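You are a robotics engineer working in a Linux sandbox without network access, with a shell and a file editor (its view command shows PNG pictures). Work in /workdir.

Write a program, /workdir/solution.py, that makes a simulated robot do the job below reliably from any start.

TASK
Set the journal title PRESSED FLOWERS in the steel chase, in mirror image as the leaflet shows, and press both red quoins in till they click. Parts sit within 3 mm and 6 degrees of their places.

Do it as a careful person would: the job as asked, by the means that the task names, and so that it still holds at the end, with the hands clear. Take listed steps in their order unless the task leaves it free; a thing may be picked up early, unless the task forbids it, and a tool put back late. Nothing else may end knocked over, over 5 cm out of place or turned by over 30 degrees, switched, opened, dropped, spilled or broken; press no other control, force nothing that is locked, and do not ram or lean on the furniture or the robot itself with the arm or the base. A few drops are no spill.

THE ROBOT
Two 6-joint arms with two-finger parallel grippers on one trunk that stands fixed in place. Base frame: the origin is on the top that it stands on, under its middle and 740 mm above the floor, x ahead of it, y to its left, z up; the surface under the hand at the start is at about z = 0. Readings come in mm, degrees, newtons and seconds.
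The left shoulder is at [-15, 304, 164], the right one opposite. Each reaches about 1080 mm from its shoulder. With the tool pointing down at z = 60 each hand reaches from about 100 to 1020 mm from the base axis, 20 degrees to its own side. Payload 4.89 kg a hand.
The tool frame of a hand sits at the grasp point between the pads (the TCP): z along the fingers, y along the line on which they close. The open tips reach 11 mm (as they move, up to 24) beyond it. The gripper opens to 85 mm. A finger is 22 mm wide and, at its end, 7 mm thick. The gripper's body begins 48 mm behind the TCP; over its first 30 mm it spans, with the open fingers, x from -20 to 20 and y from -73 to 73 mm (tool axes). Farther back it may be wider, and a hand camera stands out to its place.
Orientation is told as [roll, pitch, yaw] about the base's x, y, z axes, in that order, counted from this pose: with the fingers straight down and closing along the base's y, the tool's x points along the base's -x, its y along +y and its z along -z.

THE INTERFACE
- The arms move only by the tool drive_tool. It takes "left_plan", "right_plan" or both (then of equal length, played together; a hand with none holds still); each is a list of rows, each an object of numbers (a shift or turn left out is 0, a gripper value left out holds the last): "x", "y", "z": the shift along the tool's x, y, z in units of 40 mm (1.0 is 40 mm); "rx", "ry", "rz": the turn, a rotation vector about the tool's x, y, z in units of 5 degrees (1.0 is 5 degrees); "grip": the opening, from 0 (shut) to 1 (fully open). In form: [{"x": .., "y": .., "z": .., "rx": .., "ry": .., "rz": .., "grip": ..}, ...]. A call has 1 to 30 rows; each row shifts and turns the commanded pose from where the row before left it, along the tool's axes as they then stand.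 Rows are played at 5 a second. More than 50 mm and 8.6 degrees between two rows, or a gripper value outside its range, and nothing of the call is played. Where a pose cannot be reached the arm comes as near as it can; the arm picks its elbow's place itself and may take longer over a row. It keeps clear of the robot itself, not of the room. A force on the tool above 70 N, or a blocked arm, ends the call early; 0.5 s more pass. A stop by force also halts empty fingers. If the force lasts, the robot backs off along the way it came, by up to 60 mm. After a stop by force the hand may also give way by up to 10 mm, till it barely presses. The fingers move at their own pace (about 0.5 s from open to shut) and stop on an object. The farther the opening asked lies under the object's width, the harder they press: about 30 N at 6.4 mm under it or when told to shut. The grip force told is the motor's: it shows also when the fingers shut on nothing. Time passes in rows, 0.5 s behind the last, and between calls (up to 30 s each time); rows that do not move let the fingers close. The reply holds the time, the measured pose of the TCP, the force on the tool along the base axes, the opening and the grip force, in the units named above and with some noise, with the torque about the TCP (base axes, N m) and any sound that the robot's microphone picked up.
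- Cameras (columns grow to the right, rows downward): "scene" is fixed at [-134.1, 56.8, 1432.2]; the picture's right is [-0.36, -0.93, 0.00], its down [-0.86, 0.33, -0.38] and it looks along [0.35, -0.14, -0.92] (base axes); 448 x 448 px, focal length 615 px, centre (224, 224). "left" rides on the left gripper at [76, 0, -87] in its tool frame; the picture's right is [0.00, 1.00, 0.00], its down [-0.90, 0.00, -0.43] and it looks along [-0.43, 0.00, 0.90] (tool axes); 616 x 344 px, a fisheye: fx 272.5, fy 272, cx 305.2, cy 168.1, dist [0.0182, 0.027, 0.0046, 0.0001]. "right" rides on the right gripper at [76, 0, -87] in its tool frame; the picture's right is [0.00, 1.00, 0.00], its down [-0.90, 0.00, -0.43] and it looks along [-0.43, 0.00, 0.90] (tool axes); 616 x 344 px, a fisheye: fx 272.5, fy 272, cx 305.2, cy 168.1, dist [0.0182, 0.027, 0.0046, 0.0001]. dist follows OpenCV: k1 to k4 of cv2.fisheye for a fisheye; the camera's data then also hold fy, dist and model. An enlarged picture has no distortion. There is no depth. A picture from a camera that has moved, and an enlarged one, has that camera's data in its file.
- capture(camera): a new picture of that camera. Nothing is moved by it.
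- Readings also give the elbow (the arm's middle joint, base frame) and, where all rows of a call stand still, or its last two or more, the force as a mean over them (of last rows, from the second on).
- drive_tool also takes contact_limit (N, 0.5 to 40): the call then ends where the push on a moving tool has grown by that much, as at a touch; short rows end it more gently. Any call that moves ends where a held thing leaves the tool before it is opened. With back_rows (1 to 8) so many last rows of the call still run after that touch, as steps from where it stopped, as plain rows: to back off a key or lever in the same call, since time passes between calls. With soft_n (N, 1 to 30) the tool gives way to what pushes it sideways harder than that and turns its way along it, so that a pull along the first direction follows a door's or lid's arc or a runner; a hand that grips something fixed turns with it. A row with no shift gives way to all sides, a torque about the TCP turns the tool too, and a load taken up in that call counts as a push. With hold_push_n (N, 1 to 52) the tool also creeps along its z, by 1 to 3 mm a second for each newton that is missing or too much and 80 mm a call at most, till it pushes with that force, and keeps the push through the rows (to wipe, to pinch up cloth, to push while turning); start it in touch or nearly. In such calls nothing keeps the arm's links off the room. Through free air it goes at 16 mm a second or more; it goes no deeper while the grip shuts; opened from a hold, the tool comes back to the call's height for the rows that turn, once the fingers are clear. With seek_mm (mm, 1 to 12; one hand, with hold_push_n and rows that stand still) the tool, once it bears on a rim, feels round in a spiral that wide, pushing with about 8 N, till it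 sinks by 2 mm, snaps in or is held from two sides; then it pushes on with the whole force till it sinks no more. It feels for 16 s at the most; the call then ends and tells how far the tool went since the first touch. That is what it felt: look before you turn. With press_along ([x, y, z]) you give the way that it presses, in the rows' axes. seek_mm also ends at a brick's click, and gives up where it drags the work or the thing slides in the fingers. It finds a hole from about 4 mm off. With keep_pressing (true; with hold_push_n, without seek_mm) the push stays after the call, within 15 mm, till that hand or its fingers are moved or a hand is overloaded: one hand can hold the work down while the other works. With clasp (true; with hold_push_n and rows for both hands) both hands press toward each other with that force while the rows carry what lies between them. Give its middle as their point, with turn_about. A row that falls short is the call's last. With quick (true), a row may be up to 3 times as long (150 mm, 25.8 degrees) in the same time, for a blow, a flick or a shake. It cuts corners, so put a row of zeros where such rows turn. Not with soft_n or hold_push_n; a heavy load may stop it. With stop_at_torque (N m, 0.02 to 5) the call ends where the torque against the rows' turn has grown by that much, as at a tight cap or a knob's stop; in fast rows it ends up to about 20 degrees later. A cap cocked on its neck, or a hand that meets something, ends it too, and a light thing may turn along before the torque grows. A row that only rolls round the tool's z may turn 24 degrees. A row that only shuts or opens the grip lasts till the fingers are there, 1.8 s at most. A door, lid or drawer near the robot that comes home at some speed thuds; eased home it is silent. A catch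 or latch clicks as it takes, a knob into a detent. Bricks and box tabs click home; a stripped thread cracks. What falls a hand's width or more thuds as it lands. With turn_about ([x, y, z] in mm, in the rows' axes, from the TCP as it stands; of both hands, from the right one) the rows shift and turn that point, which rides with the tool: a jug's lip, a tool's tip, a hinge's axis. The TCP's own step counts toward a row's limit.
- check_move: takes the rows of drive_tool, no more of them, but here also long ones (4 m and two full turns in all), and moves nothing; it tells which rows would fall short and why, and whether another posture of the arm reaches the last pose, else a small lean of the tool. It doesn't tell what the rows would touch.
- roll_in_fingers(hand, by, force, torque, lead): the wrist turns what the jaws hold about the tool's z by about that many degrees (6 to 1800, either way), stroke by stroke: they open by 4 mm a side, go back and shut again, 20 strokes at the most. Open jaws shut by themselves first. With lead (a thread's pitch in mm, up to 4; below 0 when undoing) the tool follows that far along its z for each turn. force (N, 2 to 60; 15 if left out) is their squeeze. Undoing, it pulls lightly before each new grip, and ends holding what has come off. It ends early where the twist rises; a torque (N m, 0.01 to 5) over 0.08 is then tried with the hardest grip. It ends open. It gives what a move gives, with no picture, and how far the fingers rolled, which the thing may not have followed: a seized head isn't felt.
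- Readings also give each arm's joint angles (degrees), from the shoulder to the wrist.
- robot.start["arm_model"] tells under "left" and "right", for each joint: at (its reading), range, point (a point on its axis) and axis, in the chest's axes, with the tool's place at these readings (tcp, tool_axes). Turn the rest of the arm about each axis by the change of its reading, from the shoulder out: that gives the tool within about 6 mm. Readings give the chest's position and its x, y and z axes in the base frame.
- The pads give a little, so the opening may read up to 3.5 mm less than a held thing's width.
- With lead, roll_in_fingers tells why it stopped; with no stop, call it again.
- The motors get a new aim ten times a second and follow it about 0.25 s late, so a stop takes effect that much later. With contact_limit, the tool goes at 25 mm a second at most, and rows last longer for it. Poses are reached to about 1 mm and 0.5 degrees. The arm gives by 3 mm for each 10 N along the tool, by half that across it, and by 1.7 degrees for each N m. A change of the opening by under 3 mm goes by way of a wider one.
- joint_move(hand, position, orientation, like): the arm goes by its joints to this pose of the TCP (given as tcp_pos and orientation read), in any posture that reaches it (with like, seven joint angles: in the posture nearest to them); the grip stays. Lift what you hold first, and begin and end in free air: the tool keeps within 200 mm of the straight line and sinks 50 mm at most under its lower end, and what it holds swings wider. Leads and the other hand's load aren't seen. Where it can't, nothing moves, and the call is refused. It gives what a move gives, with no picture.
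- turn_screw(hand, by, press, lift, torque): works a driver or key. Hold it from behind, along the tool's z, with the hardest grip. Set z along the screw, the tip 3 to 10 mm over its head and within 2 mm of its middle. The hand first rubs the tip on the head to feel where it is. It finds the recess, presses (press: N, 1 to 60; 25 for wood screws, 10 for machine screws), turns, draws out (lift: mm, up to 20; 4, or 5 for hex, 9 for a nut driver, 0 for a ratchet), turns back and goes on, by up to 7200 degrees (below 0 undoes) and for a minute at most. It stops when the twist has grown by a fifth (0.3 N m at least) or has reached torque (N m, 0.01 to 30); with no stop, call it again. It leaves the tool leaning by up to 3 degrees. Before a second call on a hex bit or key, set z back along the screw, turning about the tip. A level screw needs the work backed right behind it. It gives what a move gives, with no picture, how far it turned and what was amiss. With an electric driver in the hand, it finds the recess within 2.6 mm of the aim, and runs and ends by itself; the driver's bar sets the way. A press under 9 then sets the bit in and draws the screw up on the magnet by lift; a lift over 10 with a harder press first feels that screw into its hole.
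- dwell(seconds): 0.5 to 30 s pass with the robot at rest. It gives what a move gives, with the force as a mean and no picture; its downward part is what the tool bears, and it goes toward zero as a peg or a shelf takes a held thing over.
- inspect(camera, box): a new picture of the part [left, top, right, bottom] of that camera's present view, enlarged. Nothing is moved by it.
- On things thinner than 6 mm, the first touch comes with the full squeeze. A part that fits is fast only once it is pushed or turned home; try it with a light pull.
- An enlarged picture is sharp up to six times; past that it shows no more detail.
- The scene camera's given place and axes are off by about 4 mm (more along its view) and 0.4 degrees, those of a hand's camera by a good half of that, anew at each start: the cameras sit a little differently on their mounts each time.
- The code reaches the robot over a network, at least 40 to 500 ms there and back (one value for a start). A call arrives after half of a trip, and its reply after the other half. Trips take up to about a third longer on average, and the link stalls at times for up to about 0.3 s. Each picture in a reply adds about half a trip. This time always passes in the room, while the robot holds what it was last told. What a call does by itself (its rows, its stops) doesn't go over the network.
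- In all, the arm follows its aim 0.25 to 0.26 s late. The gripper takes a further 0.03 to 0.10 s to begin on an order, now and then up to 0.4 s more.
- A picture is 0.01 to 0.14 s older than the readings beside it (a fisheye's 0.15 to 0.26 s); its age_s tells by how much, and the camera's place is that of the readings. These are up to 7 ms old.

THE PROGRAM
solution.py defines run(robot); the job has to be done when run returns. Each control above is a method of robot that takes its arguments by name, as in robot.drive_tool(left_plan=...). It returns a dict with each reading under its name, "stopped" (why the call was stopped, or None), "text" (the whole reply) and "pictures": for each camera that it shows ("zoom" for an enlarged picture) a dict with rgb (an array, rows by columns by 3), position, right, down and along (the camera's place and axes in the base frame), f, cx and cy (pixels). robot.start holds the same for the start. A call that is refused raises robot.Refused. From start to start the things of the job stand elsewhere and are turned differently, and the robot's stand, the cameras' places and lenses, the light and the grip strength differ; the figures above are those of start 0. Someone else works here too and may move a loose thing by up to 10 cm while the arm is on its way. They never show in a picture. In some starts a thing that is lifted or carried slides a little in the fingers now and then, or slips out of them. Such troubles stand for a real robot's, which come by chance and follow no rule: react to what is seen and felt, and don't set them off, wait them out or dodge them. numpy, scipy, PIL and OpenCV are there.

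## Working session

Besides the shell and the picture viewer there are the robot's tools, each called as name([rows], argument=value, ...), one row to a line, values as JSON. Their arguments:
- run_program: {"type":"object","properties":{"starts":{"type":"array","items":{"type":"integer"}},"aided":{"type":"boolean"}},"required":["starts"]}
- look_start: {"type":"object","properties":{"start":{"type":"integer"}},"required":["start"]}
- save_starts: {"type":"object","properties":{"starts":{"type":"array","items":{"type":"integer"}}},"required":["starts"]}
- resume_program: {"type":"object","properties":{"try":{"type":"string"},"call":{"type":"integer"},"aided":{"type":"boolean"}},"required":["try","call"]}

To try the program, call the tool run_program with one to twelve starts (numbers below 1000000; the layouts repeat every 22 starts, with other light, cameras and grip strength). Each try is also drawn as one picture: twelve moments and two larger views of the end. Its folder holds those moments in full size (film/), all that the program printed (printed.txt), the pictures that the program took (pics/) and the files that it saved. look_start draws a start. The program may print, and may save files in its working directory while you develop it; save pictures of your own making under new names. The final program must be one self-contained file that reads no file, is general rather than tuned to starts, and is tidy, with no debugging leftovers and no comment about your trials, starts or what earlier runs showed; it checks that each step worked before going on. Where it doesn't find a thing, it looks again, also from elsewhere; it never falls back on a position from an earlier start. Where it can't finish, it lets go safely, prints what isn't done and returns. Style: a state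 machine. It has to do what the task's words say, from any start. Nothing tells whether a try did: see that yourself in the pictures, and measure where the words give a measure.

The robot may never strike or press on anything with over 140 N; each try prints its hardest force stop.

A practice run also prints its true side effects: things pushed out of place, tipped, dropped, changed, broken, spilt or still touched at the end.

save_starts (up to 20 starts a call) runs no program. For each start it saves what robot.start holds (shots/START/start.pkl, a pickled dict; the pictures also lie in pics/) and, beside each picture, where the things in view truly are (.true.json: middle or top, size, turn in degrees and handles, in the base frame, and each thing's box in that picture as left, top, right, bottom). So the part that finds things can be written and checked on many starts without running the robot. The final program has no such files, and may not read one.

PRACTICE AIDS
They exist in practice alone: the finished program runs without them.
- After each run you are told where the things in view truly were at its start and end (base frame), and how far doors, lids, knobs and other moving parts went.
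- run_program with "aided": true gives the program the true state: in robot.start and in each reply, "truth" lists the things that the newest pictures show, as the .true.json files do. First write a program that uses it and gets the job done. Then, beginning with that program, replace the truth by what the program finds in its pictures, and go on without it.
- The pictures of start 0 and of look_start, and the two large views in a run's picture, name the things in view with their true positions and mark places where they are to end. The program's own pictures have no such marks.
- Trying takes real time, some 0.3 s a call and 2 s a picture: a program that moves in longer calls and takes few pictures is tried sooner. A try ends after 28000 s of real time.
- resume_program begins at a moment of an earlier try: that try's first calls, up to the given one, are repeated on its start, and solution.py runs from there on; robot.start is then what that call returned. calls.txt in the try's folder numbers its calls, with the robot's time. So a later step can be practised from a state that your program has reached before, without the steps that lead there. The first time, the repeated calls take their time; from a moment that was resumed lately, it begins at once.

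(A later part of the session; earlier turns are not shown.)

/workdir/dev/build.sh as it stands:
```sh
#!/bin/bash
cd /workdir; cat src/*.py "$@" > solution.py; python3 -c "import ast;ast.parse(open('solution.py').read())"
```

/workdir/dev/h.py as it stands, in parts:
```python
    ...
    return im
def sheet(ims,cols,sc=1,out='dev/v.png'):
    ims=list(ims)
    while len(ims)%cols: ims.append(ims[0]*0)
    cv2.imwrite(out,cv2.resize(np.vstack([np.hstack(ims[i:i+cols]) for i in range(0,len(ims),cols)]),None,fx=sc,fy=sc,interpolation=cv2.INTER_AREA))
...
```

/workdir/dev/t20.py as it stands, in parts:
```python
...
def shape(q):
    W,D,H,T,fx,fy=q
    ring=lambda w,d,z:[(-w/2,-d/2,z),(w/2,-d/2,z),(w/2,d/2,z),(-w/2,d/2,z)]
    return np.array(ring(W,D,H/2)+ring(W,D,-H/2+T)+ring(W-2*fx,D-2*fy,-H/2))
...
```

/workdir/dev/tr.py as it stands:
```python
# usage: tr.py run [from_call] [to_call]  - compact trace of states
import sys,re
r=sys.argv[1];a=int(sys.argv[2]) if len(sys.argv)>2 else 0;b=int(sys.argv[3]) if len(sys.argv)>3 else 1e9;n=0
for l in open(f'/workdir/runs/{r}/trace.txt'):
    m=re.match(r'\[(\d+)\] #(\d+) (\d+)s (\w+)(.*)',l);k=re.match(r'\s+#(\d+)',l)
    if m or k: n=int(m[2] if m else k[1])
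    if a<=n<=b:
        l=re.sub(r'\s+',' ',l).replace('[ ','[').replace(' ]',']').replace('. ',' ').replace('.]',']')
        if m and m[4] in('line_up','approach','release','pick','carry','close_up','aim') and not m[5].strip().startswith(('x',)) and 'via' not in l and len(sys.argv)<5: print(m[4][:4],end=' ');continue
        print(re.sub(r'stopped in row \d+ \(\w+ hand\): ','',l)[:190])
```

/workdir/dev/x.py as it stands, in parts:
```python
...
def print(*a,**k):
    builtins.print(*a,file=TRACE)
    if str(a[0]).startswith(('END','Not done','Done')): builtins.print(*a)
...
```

```bash
cd /workdir && python3 dev/tr.py 034_start148 0 2000 | cut -c1-170 | sed "s/\['head pan.*//" | grep -n -i -B12 -A8 "draw_chase\|refind" | head -90
```

```text
1-[0] #0 6s rise 
2-[0] #2 52s survey 
3-[0] #38 90s calibrate [198.71 13.45 0] 125.49 narr quoi quoi F E P wide R S R L S E S D E B T O W cpu12 
4-[0] #58 90s choose 
5:[0] #58 123s draw_chase [198.71 13.45 0] 125.5 leeway 45 cpu6 
6:[0] #65 126s refind_chase [253.46 52.61 0] 125.5 leeway 45 
7-[0] #68 126s choose P [394.87 160.03 11.5] s0.93 left [0 0 71] op36.0 
8-appr line pick  held s0.91 d[0.57 0.72 -0.57] rot[-0 -0.86 -0.07] 
9-carr aim  #87 touch pos [198.4, 85.9, 40.4] F [-0.1, 0.2, 1.0] op 24.0 
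10-[0] #83 165s lower off [-0.12 -0.24 0.66] F[0.22 -0.04 1] 
11-clos rele [0] #91 173s verify P s0.96 chase d[0.01 -0.07 0] d[-1.32 0 0] 
12-[1] #93 173s choose R [437.56 146.72 11.5] s0.93 left [0 0 -16] op36.0 
13-appr line pick  held s0.97 d[0.17 0.64 -1.73] rot[-0 -0.56 0.08] 
14-carr aim  #108 touch pos [208.2, 71.9, 39.6] F [0.5, -0.2, -0.1] op 24.0 
```

```bash
cd /workdir && dev/build.sh && python3 dev/lint.py && rm -rf dev/src_035 && cp -r src dev/src_035
```

```text
unused []
undefined set()
1807 lines
```

run_program(starts=[230,231,232,233,234,235,236,237,238,239,240,241])

```text
start 230: the program ran to its end; ended at 1038 s after 601 calls; force stops 0; side effects: none; picture: runs/035_start230/film.png
truly, at the start (base frame, mm): steel chase middle [259.0, 46.0, 7.0], turned -91.0 degrees; letter p block middle [42.0, 220.0, 12.0], turned -98.0 degrees; letter r block middle [149.0, -37.0, 12.0], turned -61.0 degrees; letter e block middle [147.0, 174.0, 12.0], turned 44.0 degrees; letter s block middle [285.0, -372.0, 12.0], turned 115.0 degrees; letter s block middle [394.0, -77.0, 12.0], turned -157.0 degrees; letter e block middle [387.0, 213.0, 12.0], turned -25.0 degrees; letter d block middle [366.0, -3.0, 12.0], turned -176.0 degrees; wide spacer block middle [269.0, -83.0, 10.0], turned 27.0 degrees; letter l block middle [315.0, 279.0, 18.0], turned 97.0 degrees; letter o block middle [394.0, 370.0, 12.0], turned 1.0 degrees; letter w block middle [233.0, -215.0, 18.0], turned 145.0 degrees; letter e block middle [301.0, 376.0, 18.0], turned -90.0 degrees; letter s block middle [324.0, -133.0, 18.0], turned 170.0 degrees; red quoin middle [179.0, -249.0, 17.0], turned -180.0 degrees; red quoin middle [478.0, -182.0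, 11.0], turned 92.0 degrees
truly, at the end (base frame, mm): steel chase middle [259.0, 46.0, 7.0], turned -91.0 degrees; letter p block middle [283.0, -22.0, 16.0], turned -91.0 degrees; letter r block middle [283.0, -4.0, 16.0], turned -91.0 degrees; letter e block middle [284.0, 13.0, 16.0], turned -91.0 degrees; letter s block middle [234.0, 87.0, 16.0], turned -91.0 degrees; letter s block middle [284.0, 45.0, 16.0], turned -91.0 degrees; letter e block middle [284.0, 61.0, 16.0], turned -90.0 degrees; letter d block middle [284.0, 79.0, 16.0], turned -90.0 degrees; wide spacer block middle [285.0, 98.0, 14.0], turned 90.0 degrees; letter f block middle [233.0, -22.0, 16.0], turned -91.0 degrees; letter l block middle [234.0, -7.0, 16.0], turned -91.0 degrees; letter o block middle [233.0, 10.0, 16.0], turned 89.0 degrees; letter w block middle [234.0, 32.0, 16.0], turned -91.0 degrees; letter e block middle [234.0, 53.0, 16.0], turned -91.0 degrees; letter r block middle [235.0, 70.0, 16.0], turned -91.0 degrees; letter s block middle [284.0, 29.0, 16.0], turned -91.0 degrees
Done.

start 231: the program ran to its end; ended at 708 s after 572 calls; force stops 0; side effects: none; picture: runs/035_start231/film.png
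truly, at the start (base frame, mm): steel chase middle [300.0, 10.0, 7.0], turned -90.0 degrees; letter p block middle [441.0, 98.0, 12.0], turned -150.0 degrees; letter r block middle [431.0, -204.0, 12.0], turned -27.0 degrees; letter e block middle [406.0, -78.0, 12.0], turned 140.0 degrees; letter s block middle [320.0, -152.0, 12.0], turned 95.0 degrees; letter s block middle [351.0, -412.0, 12.0], turned 130.0 degrees; letter e block middle [225.0, 291.0, 18.0], turned 88.0 degrees; letter d block middle [445.0, 156.0, 12.0], turned -175.0 degrees; wide spacer block middle [237.0, -131.0, 10.0], turned 176.0 degrees; letter f block middle [407.0, 30.0, 12.0], turned -45.0 degrees; letter l block middle [207.0, 72.0, 12.0], turned -10.0 degrees; letter o block middle [374.0, 133.0, 12.0], turned 47.0 degrees; letter w block middle [257.0, -222.0, 18.0], turned -60.0 degrees; letter e block middle [442.0, 232.0, 12.0], turned 152.0 degrees; letter r block middle [151.0, 22.0, 12.0], turned 72.0 degrees; letter s block middle [448.0, -268.0, 12.0], turned -125.0 degrees
truly, at the end (base frame, mm): steel chase middle [300.0, 10.0, 7.0], turned -90.0 degrees; letter p block middle [325.0, -58.0, 16.0], turned -90.0 degrees; letter r block middle [324.0, -40.0, 16.0], turned -90.0 degrees; letter e block middle [325.0, -23.0, 16.0], turned -90.0 degrees; letter s block middle [325.0, 9.0, 16.0], turned -90.0 degrees; letter s block middle [274.0, 51.0, 16.0], turned -90.0 degrees; letter e block middle [274.0, 16.0, 16.0], turned -90.0 degrees; letter d block middle [324.0, 43.0, 16.0], turned -90.0 degrees; wide spacer block middle [325.0, 62.0, 14.0], turned 90.0 degrees; letter f block middle [275.0, -59.0, 16.0], turned -90.0 degrees; letter l block middle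 [275.0, -43.0, 16.0], turned -90.0 degrees; letter o block middle [275.0, -26.0, 16.0], turned 90.0 degrees; letter w block middle [274.0, -4.0, 16.0], turned -90.0 degrees; letter e block middle [325.0, 25.0, 16.0], turned -90.0 degrees; letter r block middle [275.0, 33.0, 16.0], turned -90.0 degrees; letter s block middle [324.0, -7.0, 16.0], turned -90.0 degrees
Done.

start 232: the program ran to its end; ended at 1142 s after 706 calls; force stops 0; side effects: none; picture: runs/035_start232/film.png
truly, at the start (base frame, mm): steel chase middle [268.0, 55.0, 7.0], turned -4.0 degrees; letter p block middle [338.0, 248.0, 18.0], turned -117.0 degrees; letter r block middle [224.0, -115.0, 12.0], turned -58.0 degrees; letter e block middle [333.0, 390.0, 12.0], turned -65.0 degrees; letter s block middle [315.0, -108.0, 12.0], turned 99.0 degrees; letter s block middle [248.0, -199.0, 18.0], turned 33.0 degrees; letter e block middle [265.0, 297.0, 18.0], turned 135.0 degrees; letter d block middle [237.0, 191.0, 18.0], turned -13.0 degrees; wide spacer block middle [203.0, -304.0, 16.0], turned 61.0 degrees; letter f block middle [128.0, 223.0, 12.0], turned 170.0 degrees; letter l block middle [421.0, 37.0, 12.0], turned -68.0 degrees; letter o block middle [135.0, 2.0, 12.0], turned 57.0 degrees; letter w block middle [450.0, -257.0, 12.0], turned -7.0 degrees; letter e block middle [410.0, -41.0, 12.0], turned -14.0 degrees; letter r block middle [195.0, -77.0, 12.0], turned -67.0 degrees; letter s block middle [239.0, -51.0, 12.0], turned -111.0 degrees
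truly, at the end (base frame, mm): steel chase middle [270.0, 54.0, 7.0], turned -4.0 degrees; letter p block middle [339.0, 73.0, 16.0], turned -4.0 degrees; letter r block middle [245.0, 30.0, 16.0], turned -4.0 degrees; letter e block middle [305.0, 76.0, 16.0], turned -4.0 degrees; letter s block middle [272.0, 78.0, 16.0], turned -4.0 degrees; letter s block middle [228.0, 32.0, 16.0], turned -4.0 degrees; letter e block middle [262.0, 29.0, 16.0], turned -4.0 degrees; letter d block middle [238.0, 81.0, 16.0], turned -4.0 degrees; wide spacer block middle [220.0, 82.0, 14.0], turned -4.0 degrees; letter f block middle [336.0, 23.0, 16.0], turned -4.0 degrees; letter l block middle [321.0, 25.0, 16.0], turned -4.0 degrees; letter o block middle [304.0, 26.0, 16.0], turned -4.0 degrees; letter w block middle [282.0, 27.0, 16.0], turned -4.0 degrees; letter e block middle [256.0, 80.0, 16.0], turned -4.0 degrees; letter r block middle [322.0, 75.0, 16.0], turned -4.0 degrees; letter s block middle [288.0, 78.0, 16.0], turned -4.0 degrees
Done.

start 233: the program ran to its end; ended at 800 s after 654 calls; force stops 0; side effects: none; picture: runs/035_start233/film.png
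truly, at the start (base frame, mm): steel chase middle [301.0, -88.0, 7.0], turned 96.0 degrees; letter p block middle [432.0, 192.0, 12.0], turned 35.0 degrees; letter r block middle [226.0, -366.0, 18.0], turned -41.0 degrees; letter e block middle [279.0, 294.0, 12.0], turned 95.0 degrees; letter s block middle [317.0, -499.0, 12.0], turned 0.0 degrees; letter s block middle [365.0, -352.0, 18.0], turned -150.0 degrees; letter e block middle [100.0, 65.0, 12.0], turned -60.0 degrees; letter d block middle [190.0, 12.0, 12.0], turned -66.0 degrees; wide spacer block middle [198.0, -35.0, 10.0], turned -161.0 degrees; letter f block middle [296.0, 67.0, 18.0], turned -1.0 degrees; letter l block middle [227.0, 70.0, 18.0], turned -107.0 degrees; letter o block middle [117.0, 157.0, 12.0], turned -35.0 degrees; letter w block middle [261.0, -421.0, 18.0], turned -5.0 degrees; letter e block middle [356.0, 308.0, 12.0], turned 8.0 degrees; letter r block middle [294.0, 219.0, 18.0], turned -43.0 degrees; letter s block middle [443.0, -382.0, 12.0], turned -27.0 degrees
truly, at the end (base frame, mm): steel chase middle [301.0, -89.0, 7.0], turned 96.0 degrees; letter p block middle [269.0, -24.0, 16.0], turned 96.0 degrees; letter r block middle [328.0, -109.0, 16.0], turned 96.0 degrees; letter e block middle [273.0, -59.0, 16.0], turned 96.0 degrees; letter s block middle [330.0, -126.0, 16.0], turned 96.0 degrees; letter s block middle [276.0, -91.0, 16.0], turned 96.0 degrees; letter e block middle [326.0, -92.0, 16.0], turned 96.0 degrees; letter d block middle [280.0, -124.0, 16.0], turned 96.0 degrees; wide spacer block middle [282.0, -143.0, 14.0], turned -84.0 degrees; letter f block middle [319.0, -18.0, 16.0], turned 96.0 degrees; letter l block middle [320.0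, -33.0, 16.0], turned 96.0 degrees; letter o block middle [322.0, -50.0, 16.0], turned -84.0 degrees; letter w block middle [324.0, -72.0, 16.0], turned 96.0 degrees; letter e block middle [278.0, -107.0, 16.0], turned 96.0 degrees; letter r block middle [270.0, -41.0, 16.0], turned 96.0 degrees; letter s block middle [275.0, -75.0, 16.0], turned 96.0 degrees
Done.

start 234: the program ran to its end; ended at 640 s after 531 calls; force stops 0; side effects: none; picture: runs/035_start234/film.png
truly, at the start (base frame, mm): steel chase middle [264.0, 63.0, 7.0], turned -89.0 degrees; letter p block middle [420.0, 363.0, 12.0], turned -95.0 degrees; letter r block middle [435.0, -285.0, 12.0], turned 111.0 degrees; letter e block middle [356.0, 118.0, 12.0], turned -70.0 degrees; letter s block middle [133.0, -37.0, 12.0], turned 171.0 degrees; letter s block middle [100.0, -150.0, 12.0], turned -105.0 degrees; letter e block middle [210.0, 245.0, 18.0], turned -173.0 degrees; letter d block middle [208.0, 187.0, 12.0], turned 3.0 degrees; wide spacer block middle [367.0, -17.0, 10.0], turned -57.0 degrees; letter f block middle [390.0, 173.0, 12.0], turned -150.0 degrees; letter l block middle [142.0, 125.0, 12.0], turned 116.0 degrees; letter o block middle [287.0, 366.0, 18.0], turned 180.0 degrees; letter w block middle [386.0, 74.0, 12.0], turned -51.0 degrees; letter e block middle [176.0, -21.0, 12.0], turned -13.0 degrees; letter r block middle [332.0, 264.0, 18.0], turned 31.0 degrees; letter s block middle [224.0, -142.0, 18.0], turned -173.0 degrees
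truly, at the end (base frame, mm): steel chase middle [264.0, 63.0, 7.0], turned -89.0 degrees; letter p block middle [290.0, -4.0, 16.0], turned -89.0 degrees; letter r block middle [239.0, 86.0, 16.0], turned -89.0 degrees; letter e block middle [289.0, 31.0, 16.0], turned -89.0 degrees; letter s block middle [238.0, 103.0, 16.0], turned -89.0 degrees; letter s block middle [289.0, 47.0, 16.0], turned -89.0 degrees; letter e block middle [238.0, 69.0, 16.0], turned -89.0 degrees; letter d block middle [288.0, 97.0, 16.0], turned -89.0 degrees; wide spacer block middle [288.0, 115.0, 14.0], turned -89.0 degrees; letter f block middle [241.0, -6.0, 16.0], turned -89.0 degrees; letter l block middle [240.0, 9.0, 16.0], turned -89.0 degrees; letter o block middle [240.0, 27.0, 16.0], turned -89.0 degrees; letter w block middle [239.0, 48.0, 16.0], turned -89.0 degrees; letter e block middle [288.0, 79.0, 16.0], turned -89.0 degrees; letter r block middle [290.0, 13.0, 16.0], turned -89.0 degrees; letter s block middle [289.0, 63.0, 16.0], turned -89.0 degrees
Done.

start 235: the program ran to its end; ended at 813 s after 582 calls; force stops 0; side effects: none; picture: runs/035_start235/film.png
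truly, at the start (base frame, mm): steel chase middle [329.0, 77.0, 7.0], turned -78.0 degrees; letter p block middle [299.0, 223.0, 12.0], turned 109.0 degrees; letter r block middle [170.0, -41.0, 12.0], turned -52.0 degrees; letter e block middle [269.0, 321.0, 18.0], turned 17.0 degrees; letter s block middle [114.0, 208.0, 12.0], turned -155.0 degrees; letter s block middle [221.0, -219.0, 18.0], turned -140.0 degrees; letter e block middle [219.0, 44.0, 12.0], turned 160.0 degrees; letter d block middle [189.0, 189.0, 12.0], turned -155.0 degrees; wide spacer block middle [449.0, 69.0, 10.0], turned 26.0 degrees; letter f block middle [282.0, 277.0, 18.0], turned 154.0 degrees; letter l block middle [379.0, 277.0, 18.0], turned -48.0 degrees; letter o block middle [413.0, 463.0, 12.0], turned 172.0 degrees; letter w block middle [92.0, -140.0, 12.0], turned -169.0 degrees; letter e block middle [69.0, 259.0, 12.0], turned 84.0 degrees; letter r block middle [435.0, 175.0, 12.0], turned 173.0 degrees; letter s block middle [265.0, -128.0, 18.0], turned -38.0 degrees
truly, at the end (base frame, mm): steel chase middle [329.0, 77.0, 7.0], turned -79.0 degrees; letter p block middle [367.0, 15.0, 16.0], turned -79.0 degrees; letter r block middle [363.0, 32.0, 16.0], turned -79.0 degrees; letter e block middle [304.0, 78.0, 16.0], turned -79.0 degrees; letter s block middle [297.0, 112.0, 16.0], turned -79.0 degrees; letter s block middle [353.0, 81.0, 16.0], turned -79.0 degrees; letter e block middle [360.0, 49.0, 16.0], turned -79.0 degrees; letter d block middle [347.0, 114.0, 16.0], turned -79.0 degrees; wide spacer block middle [343.0, 133.0, 14.0], turned 101.0 degrees; letter f block middle [318.0, 5.0, 16.0], turned -79.0 degrees; letter l block middle [315.0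, 20.0, 16.0], turned -79.0 degrees; letter o block middle [312.0, 37.0, 16.0], turned 101.0 degrees; letter w block middle [308.0, 58.0, 16.0], turned -79.0 degrees; letter e block middle [350.0, 97.0, 16.0], turned -79.0 degrees; letter r block middle [300.0, 95.0, 16.0], turned -79.0 degrees; letter s block middle [357.0, 65.0, 16.0], turned -79.0 degrees
Done.

start 236: the program ran to its end; ended at 756 s after 593 calls; force stops 0; side effects: none; picture: runs/035_start236/film.png
truly, at the start (base frame, mm): steel chase middle [199.0, 13.0, 7.0], turned 126.0 degrees; letter p block middle [395.0, 160.0, 12.0], turned -109.0 degrees; letter r block middle [74.0, -204.0, 12.0], turned 17.0 degrees; letter e block middle [313.0, 169.0, 12.0], turned -75.0 degrees; letter s block middle [335.0, 121.0, 12.0], turned 74.0 degrees; letter s block middle [292.0, -404.0, 12.0], turned -129.0 degrees; letter e block middle [117.0, 181.0, 12.0], turned 79.0 degrees; letter d block middle [364.0, 32.0, 12.0], turned 58.0 degrees; wide spacer block middle [351.0, -72.0, 10.0], turned 77.0 degrees; letter f block middle [425.0, -39.0, 12.0], turned -161.0 degrees; letter l block middle [403.0, 335.0, 18.0], turned -32.0 degrees; letter o block middle [181.0, 163.0, 12.0], turned 108.0 degrees; letter w block middle [234.0, -167.0, 18.0], turned 80.0 degrees; letter e block middle [427.0, 13.0, 12.0], turned 119.0 degrees; letter r block middle [438.0, 146.0, 12.0], turned 165.0 degrees; letter s block middle [434.0, 76.0, 12.0], turned 172.0 degrees
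truly, at the end (base frame, mm): steel chase middle [211.0, 12.0, 7.0], turned 125.0 degrees; letter p block middle [151.0, 53.0, 16.0], turned 125.0 degrees; letter r block middle [245.0, 8.0, 16.0], turned 125.0 degrees; letter e block middle [199.0, -15.0, 16.0], turned 125.0 degrees; letter s block middle [181.0, 12.0, 16.0], turned 125.0 degrees; letter s block middle [254.0, -7.0, 16.0], turned 125.0 degrees; letter e block middle [235.0, 22.0, 16.0], turned 125.0 degrees; letter d block middle [210.0, -30.0, 16.0], turned 125.0 degrees; wide spacer block middle [220.0, -45.0, 14.0], turned 124.0 degrees; letter f block middle [192.0, 82.0, 16.0], turned 125.0 degrees; letter l block middle [201.0, 70.0, 16.0], turned 125.0 degrees; letter o block middle [210.0, 56.0, 16.0], turned 125.0 degrees; letter w block middle [223.0, 38.0, 16.0], turned 125.0 degrees; letter e block middle [172.0, 25.0, 16.0], turned 125.0 degrees; letter r block middle [162.0, 39.0, 16.0], turned 125.0 degrees; letter s block middle [190.0, -1.0, 16.0], turned 125.0 degrees
Done.

start 237: the program ran to its end; ended at 711 s after 584 calls; force stops 0; side effects: none; picture: runs/035_start237/film.png
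truly, at the start (base frame, mm): steel chase middle [333.0, -90.0, 7.0], turned 88.0 degrees; letter p block middle [438.0, 79.0, 12.0], turned 112.0 degrees; letter r block middle [214.0, -516.0, 12.0], turned 94.0 degrees; letter e block middle [450.0, 21.0, 12.0], turned 34.0 degrees; letter s block middle [442.0, -42.0, 12.0], turned -24.0 degrees; letter s block middle [440.0, -465.0, 12.0], turned 134.0 degrees; letter e block middle [126.0, -48.0, 12.0], turned 178.0 degrees; letter d block middle [329.0, 107.0, 18.0], turned 57.0 degrees; wide spacer block middle [202.0, -203.0, 10.0], turned -90.0 degrees; letter f block middle [154.0, -202.0, 12.0], turned -6.0 degrees; letter l block middle [159.0, 238.0, 12.0], turned -129.0 degrees; letter o block middle [170.0, -90.0, 12.0], turned -31.0 degrees; letter w block middle [441.0, -231.0, 12.0], turned 90.0 degrees; letter e block middle [400.0, 314.0, 12.0], turned -154.0 degrees; letter r block middle [226.0, -108.0, 12.0], turned 5.0 degrees; letter s block middle [436.0, -170.0, 12.0], turned 170.0 degrees
truly, at the end (base frame, mm): steel chase middle [333.0, -90.0, 7.0], turned 87.0 degrees; letter p block middle [311.0, -21.0, 16.0], turned 87.0 degrees; letter r block middle [357.0, -114.0, 16.0], turned 87.0 degrees; letter e block middle [307.0, -104.0, 16.0], turned 87.0 degrees; letter s block middle [356.0, -131.0, 16.0], turned 87.0 degrees; letter s block middle [308.0, -72.0, 16.0], turned 87.0 degrees; letter e block middle [357.0, -97.0, 16.0], turned 87.0 degrees; letter d block middle [306.0, -122.0, 16.0], turned 87.0 degrees; wide spacer block middle [305.0, -141.0, 14.0], turned -93.0 degrees; letter f block middle [361.0, -23.0, 16.0], turned 87.0 degrees; letter l block middle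 [360.0, -38.0, 16.0], turned 87.0 degrees; letter o block middle [359.0, -55.0, 16.0], turned -93.0 degrees; letter w block middle [358.0, -77.0, 16.0], turned 87.0 degrees; letter e block middle [310.0, -56.0, 16.0], turned 87.0 degrees; letter r block middle [310.0, -39.0, 16.0], turned 87.0 degrees; letter s block middle [308.0, -88.0, 16.0], turned 87.0 degrees
Done.

start 238: the program ran to its end; ended at 696 s after 577 calls; force stops 0; side effects: none; picture: runs/035_start238/film.png
truly, at the start (base frame, mm): steel chase middle [289.0, -8.0, 7.0], turned -91.0 degrees; letter p block middle [152.0, 133.0, 12.0], turned 112.0 degrees; letter r block middle [449.0, -47.0, 12.0], turned 174.0 degrees; letter e block middle [440.0, 176.0, 12.0], turned -40.0 degrees; letter s block middle [182.0, 12.0, 12.0], turned -27.0 degrees; letter s block middle [367.0, -237.0, 18.0], turned -90.0 degrees; letter e block middle [386.0, 68.0, 12.0], turned -42.0 degrees; letter d block middle [345.0, 181.0, 18.0], turned 79.0 degrees; wide spacer block middle [221.0, -430.0, 10.0], turned -99.0 degrees; letter f block middle [438.0, 61.0, 12.0], turned -165.0 degrees; letter l block middle [284.0, 242.0, 18.0], turned -14.0 degrees; letter o block middle [351.0, 121.0, 12.0], turned 16.0 degrees; letter w block middle [381.0, -111.0, 12.0], turned 142.0 degrees; letter e block middle [210.0, 281.0, 18.0], turned -52.0 degrees; letter r block middle [68.0, 171.0, 12.0], turned -138.0 degrees; letter s block middle [136.0, -172.0, 12.0], turned 100.0 degrees
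truly, at the end (base frame, mm): steel chase middle [289.0, -8.0, 7.0], turned -91.0 degrees; letter p block middle [312.0, -76.0, 16.0], turned -91.0 degrees; letter r block middle [264.0, 15.0, 16.0], turned -91.0 degrees; letter e block middle [313.0, -42.0, 16.0], turned -91.0 degrees; letter s block middle [314.0, -25.0, 16.0], turned -91.0 degrees; letter s block middle [314.0, -9.0, 16.0], turned -91.0 degrees; letter e block middle [313.0, 7.0, 16.0], turned -91.0 degrees; letter d block middle [314.0, 25.0, 16.0], turned -91.0 degrees; wide spacer block middle [315.0, 43.0, 14.0], turned -91.0 degrees; letter f block middle [262.0, -76.0, 16.0], turned -91.0 degrees; letter l block middle [262.0, -61.0, 16.0], turned -91.0 degrees; letter o block middle [263.0, -44.0, 16.0], turned 89.0 degrees; letter w block middle [263.0, -22.0, 16.0], turned -91.0 degrees; letter e block middle [264.0, -2.0, 16.0], turned -91.0 degrees; letter r block middle [312.0, -59.0, 16.0], turned -91.0 degrees; letter s block middle [264.0, 32.0, 16.0], turned -91.0 degrees
Done.

start 239: the program ran to its end; ended at 805 s after 537 calls; force stops 0; side effects: none; picture: runs/035_start239/film.png
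truly, at the start (base frame, mm): steel chase middle [300.0, 10.0, 7.0], turned -90.0 degrees; letter p block middle [419.0, 70.0, 12.0], turned -4.0 degrees; letter r block middle [85.0, -162.0, 12.0], turned -62.0 degrees; letter e block middle [345.0, 201.0, 18.0], turned -91.0 degrees; letter s block middle [406.0, -28.0, 12.0], turned -89.0 degrees; letter s block middle [386.0, -79.0, 12.0], turned -53.0 degrees; letter e block middle [420.0, 406.0, 12.0], turned -132.0 degrees; wide spacer block middle [241.0, -329.0, 16.0], turned -8.0 degrees; letter f block middle [291.0, -123.0, 12.0], turned -163.0 degrees; letter l block middle [368.0, 410.0, 12.0], turned 76.0 degrees; letter o block middle [415.0, 11.0, 12.0], turned 163.0 degrees; letter w block middle [212.0, -238.0, 18.0], turned -51.0 degrees; letter e block middle [216.0, -126.0, 12.0], turned 22.0 degrees; letter r block middle [387.0, 223.0, 18.0], turned 24.0 degrees; letter s block middle [331.0, -184.0, 18.0], turned 44.0 degrees; narrow spacer block middle [376.0, -370.0, 10.0], turned 115.0 degrees
truly, at the end (base frame, mm): steel chase middle [300.0, 10.0, 7.0], turned -90.0 degrees; letter p block middle [325.0, -58.0, 16.0], turned -90.0 degrees; letter r block middle [275.0, 33.0, 16.0], turned -90.0 degrees; letter e block middle [325.0, -23.0, 16.0], turned -90.0 degrees; letter s block middle [325.0, -7.0, 16.0], turned -90.0 degrees; letter s block middle [325.0, 9.0, 16.0], turned -90.0 degrees; letter e block middle [325.0, 25.0, 16.0], turned -90.0 degrees; letter d block middle [325.0, 43.0, 16.0], turned -90.0 degrees; wide spacer block middle [325.0, 63.0, 14.0], turned 90.0 degrees; letter f block middle [275.0, -59.0, 16.0], turned -90.0 degrees; letter l block middle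 [275.0, -43.0, 16.0], turned -90.0 degrees; letter o block middle [275.0, -26.0, 16.0], turned 90.0 degrees; letter w block middle [274.0, -4.0, 16.0], turned -90.0 degrees; letter e block middle [274.0, 16.0, 16.0], turned -90.0 degrees; letter r block middle [325.0, -40.0, 16.0], turned -90.0 degrees; letter s block middle [275.0, 50.0, 16.0], turned -90.0 degrees
Done.

start 240: the program ran to its end; ended at 1241 s after 827 calls; force stops 0; side effects: none; picture: runs/035_start240/film.png
truly, at the start (base frame, mm): steel chase middle [315.0, -3.0, 7.0], turned 82.0 degrees; letter p block middle [439.0, 94.0, 12.0], turned -141.0 degrees; letter r block middle [74.0, -179.0, 12.0], turned 133.0 degrees; letter e block middle [170.0, 121.0, 12.0], turned -89.0 degrees; letter s block middle [138.0, -77.0, 12.0], turned -59.0 degrees; letter s block middle [515.0, -337.0, 12.0], turned 154.0 degrees; letter e block middle [238.0, 261.0, 18.0], turned 118.0 degrees; letter d block middle [182.0, 82.0, 12.0], turned 3.0 degrees; wide spacer block middle [451.0, -269.0, 10.0], turned 4.0 degrees; letter f block middle [311.0, 303.0, 18.0], turned 91.0 degrees; letter l block middle [174.0, 28.0, 12.0], turned 157.0 degrees; letter o block middle [463.0, 326.0, 12.0], turned 10.0 degrees; letter w block middle [437.0, -49.0, 12.0], turned 92.0 degrees; letter e block middle [432.0, 35.0, 12.0], turned 137.0 degrees; letter r block middle [202.0, 210.0, 18.0], turned 35.0 degrees; letter s block middle [432.0, -110.0, 12.0], turned 26.0 degrees
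truly, at the end (base frame, mm): steel chase middle [310.0, -4.0, 7.0], turned 81.0 degrees; letter p block middle [296.0, 67.0, 16.0], turned 81.0 degrees; letter r block middle [331.0, -31.0, 16.0], turned 81.0 degrees; letter e block middle [291.0, 33.0, 16.0], turned 81.0 degrees; letter s block middle [328.0, -48.0, 16.0], turned 81.0 degrees; letter s block middle [286.0, 1.0, 16.0], turned 81.0 degrees; letter e block middle [334.0, -14.0, 16.0], turned 81.0 degrees; letter d block middle [280.0, -33.0, 16.0], turned 81.0 degrees; wide spacer block middle [277.0, -51.0, 14.0], turned 81.0 degrees; letter f block middle [346.0, 60.0, 16.0], turned 81.0 degrees; letter l block middle [343.0, 45.0, 16.0], turned 81.0 degrees; letter o block middle [340.0, 28.0, 16.0], turned 81.0 degrees; letter w block middle [337.0, 6.0, 16.0], turned 81.0 degrees; letter e block middle [283.0, -15.0, 16.0], turned 81.0 degrees; letter r block middle [294.0, 50.0, 16.0], turned 81.0 degrees; letter s block middle [288.0, 17.0, 16.0], turned 81.0 degrees
Done.

start 241: the program ran to its end; ended at 806 s after 620 calls; force stops 0; side effects: none; picture: runs/035_start241/film.png
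truly, at the start (base frame, mm): steel chase middle [232.0, 56.0, 7.0], turned 23.0 degrees; letter p block middle [207.0, 199.0, 12.0], turned 174.0 degrees; letter r block middle [140.0, -192.0, 12.0], turned 29.0 degrees; letter e block middle [441.0, 199.0, 12.0], turned 105.0 degrees; letter s block middle [128.0, -99.0, 12.0], turned -136.0 degrees; letter s block middle [417.0, 10.0, 12.0], turned 87.0 degrees; letter e block middle [447.0, 271.0, 12.0], turned 140.0 degrees; letter d block middle [284.0, 477.0, 12.0], turned -97.0 degrees; wide spacer block middle [502.0, -146.0, 10.0], turned 43.0 degrees; letter f block middle [393.0, 177.0, 12.0], turned -137.0 degrees; letter l block middle [124.0, 238.0, 12.0], turned -92.0 degrees; letter o block middle [407.0, 127.0, 12.0], turned -4.0 degrees; letter w block middle [214.0, -299.0, 12.0], turned -61.0 degrees; letter e block middle [251.0, 192.0, 12.0], turned 118.0 degrees; letter r block middle [461.0, 411.0, 12.0], turned -75.0 degrees; letter s block middle [409.0, 51.0, 12.0], turned 127.0 degrees
truly, at the end (base frame, mm): steel chase middle [234.0, 50.0, 7.0], turned 23.0 degrees; letter p block middle [286.0, 99.0, 16.0], turned 23.0 degrees; letter r block middle [223.0, 17.0, 16.0], turned 23.0 degrees; letter e block middle [210.0, 66.0, 16.0], turned 23.0 degrees; letter s block middle [207.0, 11.0, 16.0], turned 23.0 degrees; letter s block middle [225.0, 73.0, 16.0], turned 23.0 degrees; letter e block middle [254.0, 86.0, 16.0], turned 23.0 degrees; letter d block middle [194.0, 60.0, 16.0], turned 23.0 degrees; wide spacer block middle [176.0, 52.0, 14.0], turned -157.0 degrees; letter f block middle [307.0, 54.0, 16.0], turned 23.0 degrees; letter l block middle [293.0, 48.0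, 16.0], turned 23.0 degrees; letter o block middle [277.0, 41.0, 16.0], turned 23.0 degrees; letter w block middle [257.0, 33.0, 16.0], turned 23.0 degrees; letter e block middle [239.0, 24.0, 16.0], turned 23.0 degrees; letter r block middle [270.0, 93.0, 16.0], turned 23.0 degrees; letter s block middle [240.0, 79.0, 16.0], turned 23.0 degrees
Done.
```

```bash
cd /workdir && ls runs/035_start230 && ls runs/035_start230/pics | tail -4 && cat dev/fin.py && tail -5 runs/035_start230/calls.txt | cut -c1-300; cat runs/035_start230/printed.txt | tail
```

```text
calls.txt
film
film.png
pics
printed.txt
solution.py
652_zoom.json
652_zoom.png
655_zoom.json
655_zoom.png
# last review picture of each run, flattened on the chase
exec(open('dev/h.py').read());ims=[]
for r in sys.argv[1:]:
    L=[v for v in looks(r) if v.state=='review']
    if not L: continue
    v=L[-1];c=v.job.bench.chase;c=fit('chase',c,[v],(5,2,1))[0]
    logs,_=v.flattened(c@Frame.flat(0,0,24,0),(102,60),0.45);im=np.clip((np.exp(logs)-4)[::-1,:,::-1]*1.2,0,255).astype(np.uint8).copy()
    cv2.putText(im,r[5:],(3,14),0,.5,(0,255,255),1);ims.append(im)
sheet(ims,3,1)
597 1030.3 s drive_tool
598 1030.8 s inspect
599 1031.8 s check_move
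600 1036.6 s drive_tool
601 1038.0 s drive_tool
Done. 
```

```bash
cd /workdir && cat runs/035_start230/pics/655_zoom.json; echo; cat > dev/last.py <<'E'
import sys,glob,cv2,numpy as np
ims=[]
for r in sys.argv[1:]:
    f=sorted(glob.glob(r+'/pics/*_zoom.png'),key=lambda s:int(s.split('/')[-1].split('_')[0]))[-1]
    im=cv2.imread(f); im=cv2.resize(im,(520,round(520*im.shape[0]/im.shape[1])),interpolation=cv2.INTER_AREA)
    cv2.putText(im,r[5:],(3,16),0,.6,(0,255,255),2);ims.append(im)
h=max(i.shape[0] for i in ims); ims=[np.pad(i,((0,h-i.shape[0]),(0,0),(0,0))) for i in ims]
while len(ims)%3: ims.append(ims[0]*0)
cv2.imwrite('dev/v.png',np.vstack([np.hstack(ims[i:i+3]) for i in range(0,len(ims),3)]))
E
python3 dev/last.py runs/035_*; python3 -c "
import cv2;print(cv2.imread('/workdir/dev/v.png').shape)"
```

```text
{"position": [259.8, 43.6, 197.4], "right": [0.0107, 0.9999, -0.0006], "down": [0.9827, -0.0103, 0.1849], "along": [0.1849, -0.0025, -0.9828], "f": 497.7, "cx": 305.9, "cy": 410.5, "age_s": 0.215}
(2080, 1560, 3)
```

View /workdir/dev/v.png

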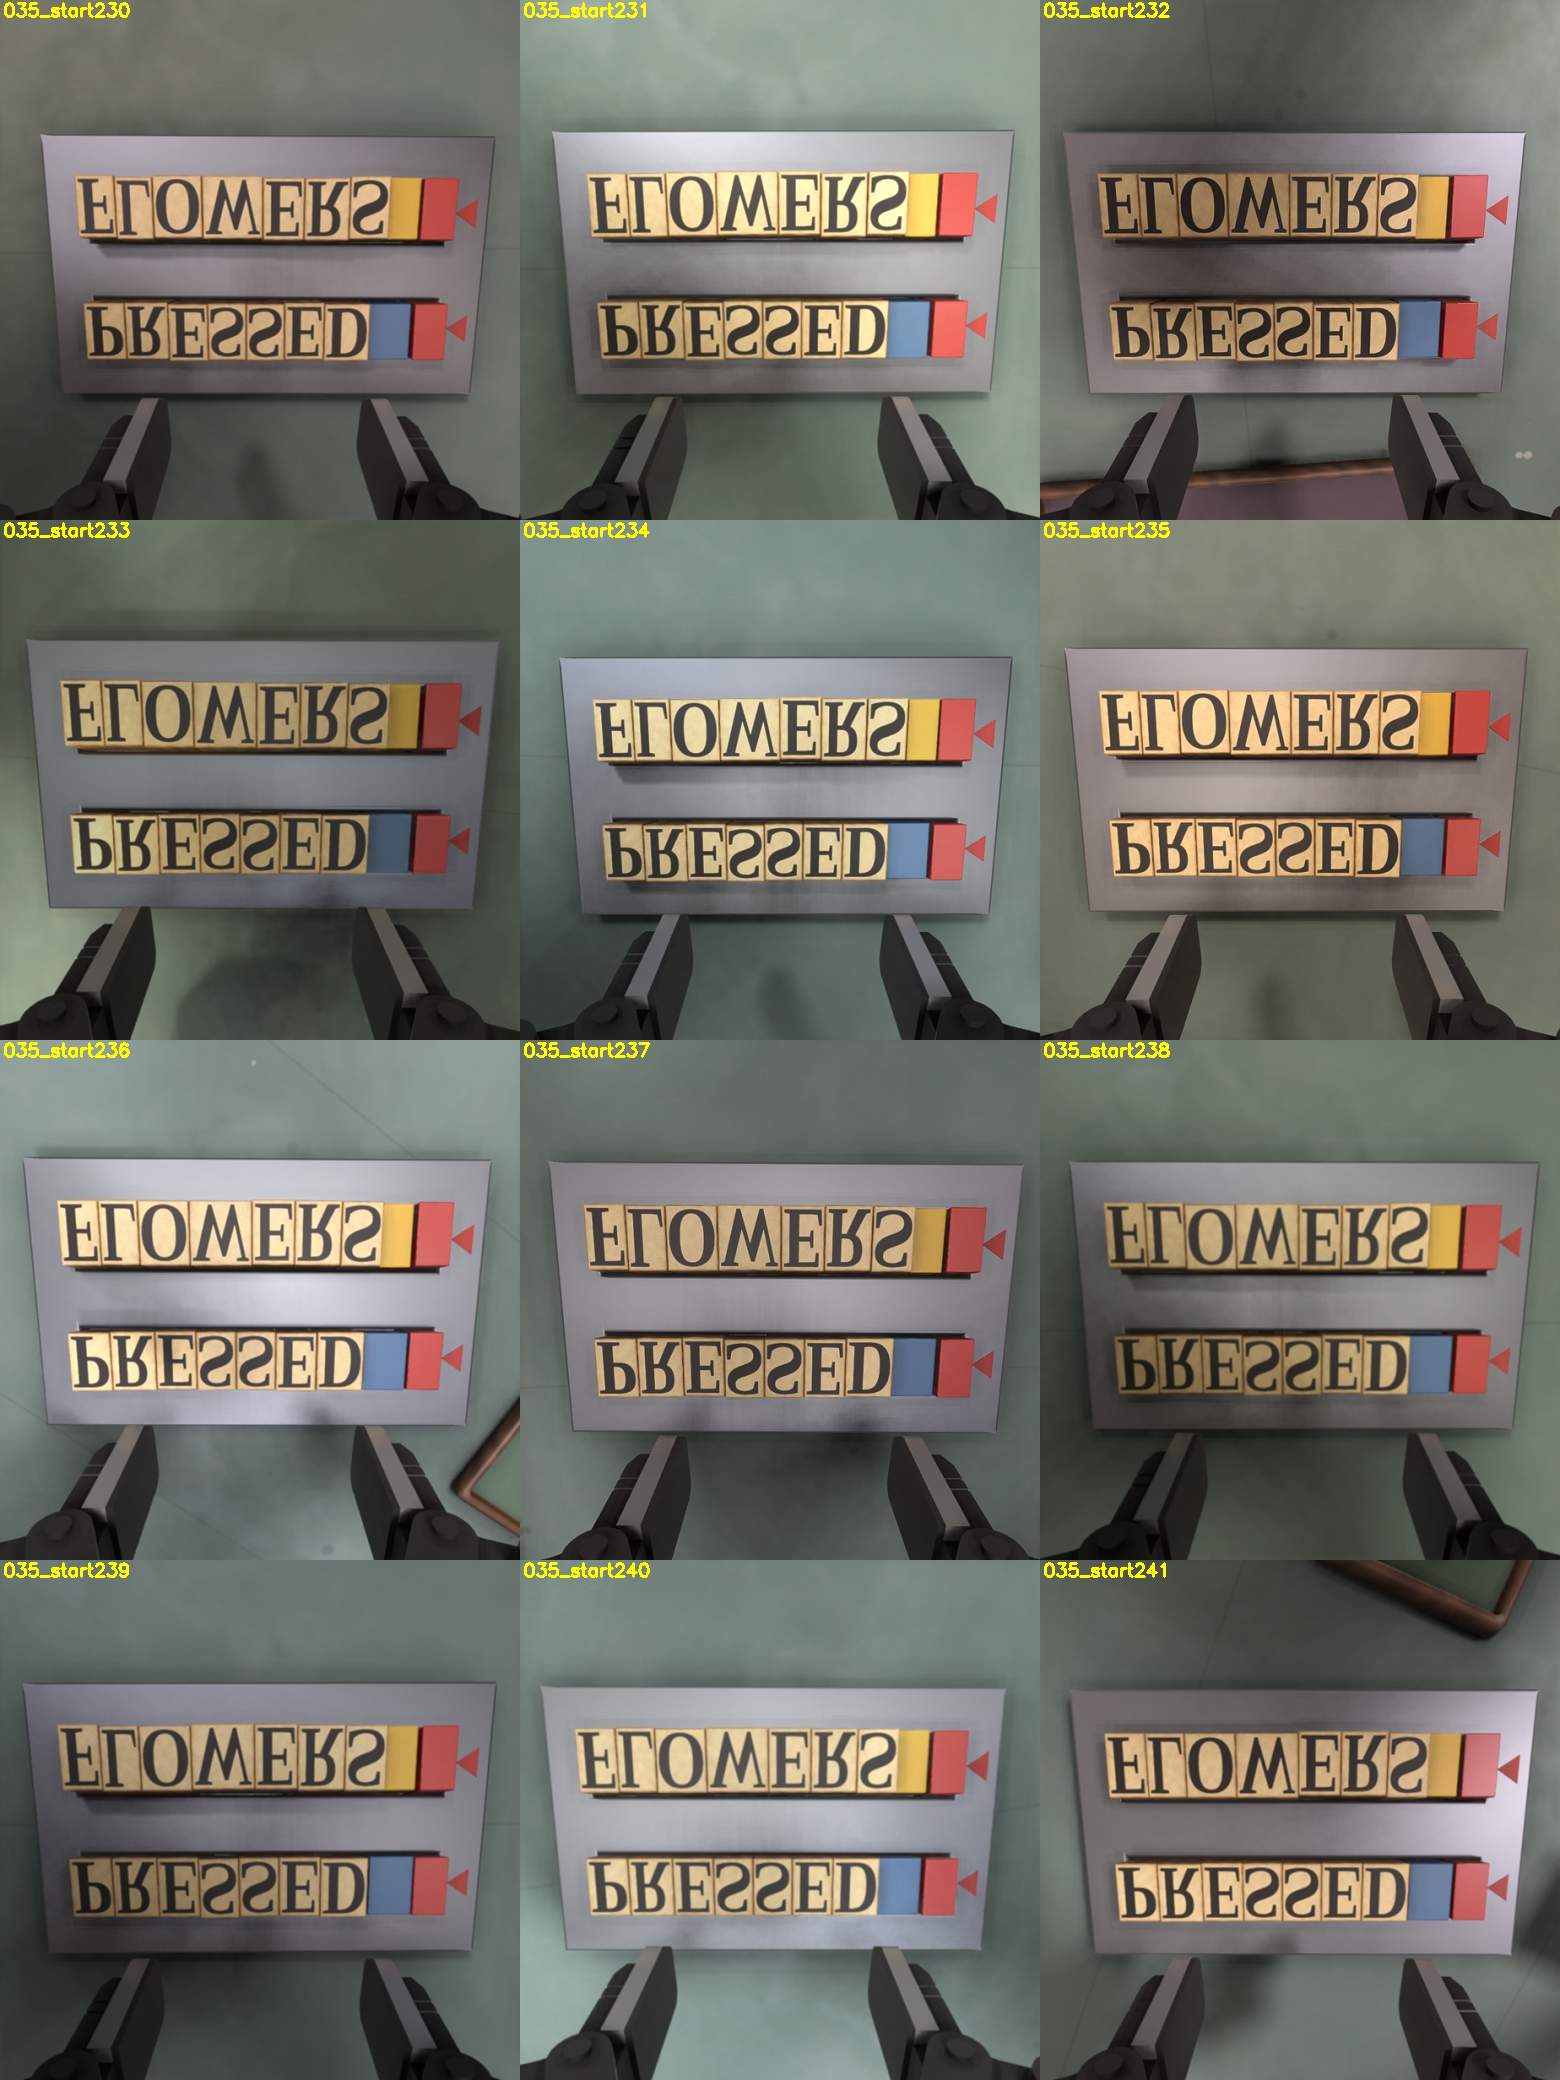

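```bash
cd /workdir && cat > dev/contact.py <<'E'
import sys,glob,cv2,json,numpy as np
r=sys.argv[1]; a,b=int(sys.argv[2]),int(sys.argv[3]); w=int(sys.argv[4]) if len(sys.argv)>4 else 130
num=lambda s:int(s.split('/')[-1].split('_')[0])
F=[f for f in sorted(glob.glob(r+'/pics/*_zoom.png'),key=num) if a<=num(f)<=b]
ims=[]
for f in F:
    im=cv2.resize(cv2.imread(f),(w,w),interpolation=cv2.INTER_AREA); cv2.putText(im,str(num(f)),(2,11),0,.4,(0,255,255),1); ims.append(im)
c=1560//w
while len(ims)%c: ims.append(ims[0]*0)
cv2.imwrite(sys.argv[5] if len(sys.argv)>5 else 'dev/v.png',np.vstack([np.hstack(ims[i:i+c]) for i in range(0,len(ims),c)]))
print(len(F))
E
for r in runs/035_*; do echo $r $(ls $r/pics/*_zoom.png | wc -l); done; python3 dev/contact.py runs/035_start240 60 2000 120
```

```text
runs/035_start230 128
runs/035_start231 118
runs/035_start232 138
runs/035_start233 134
runs/035_start234 117
runs/035_start235 129
runs/035_start236 125
runs/035_start237 134
runs/035_start238 125
runs/035_start239 124
runs/035_start240 168
runs/035_start241 133
156
```

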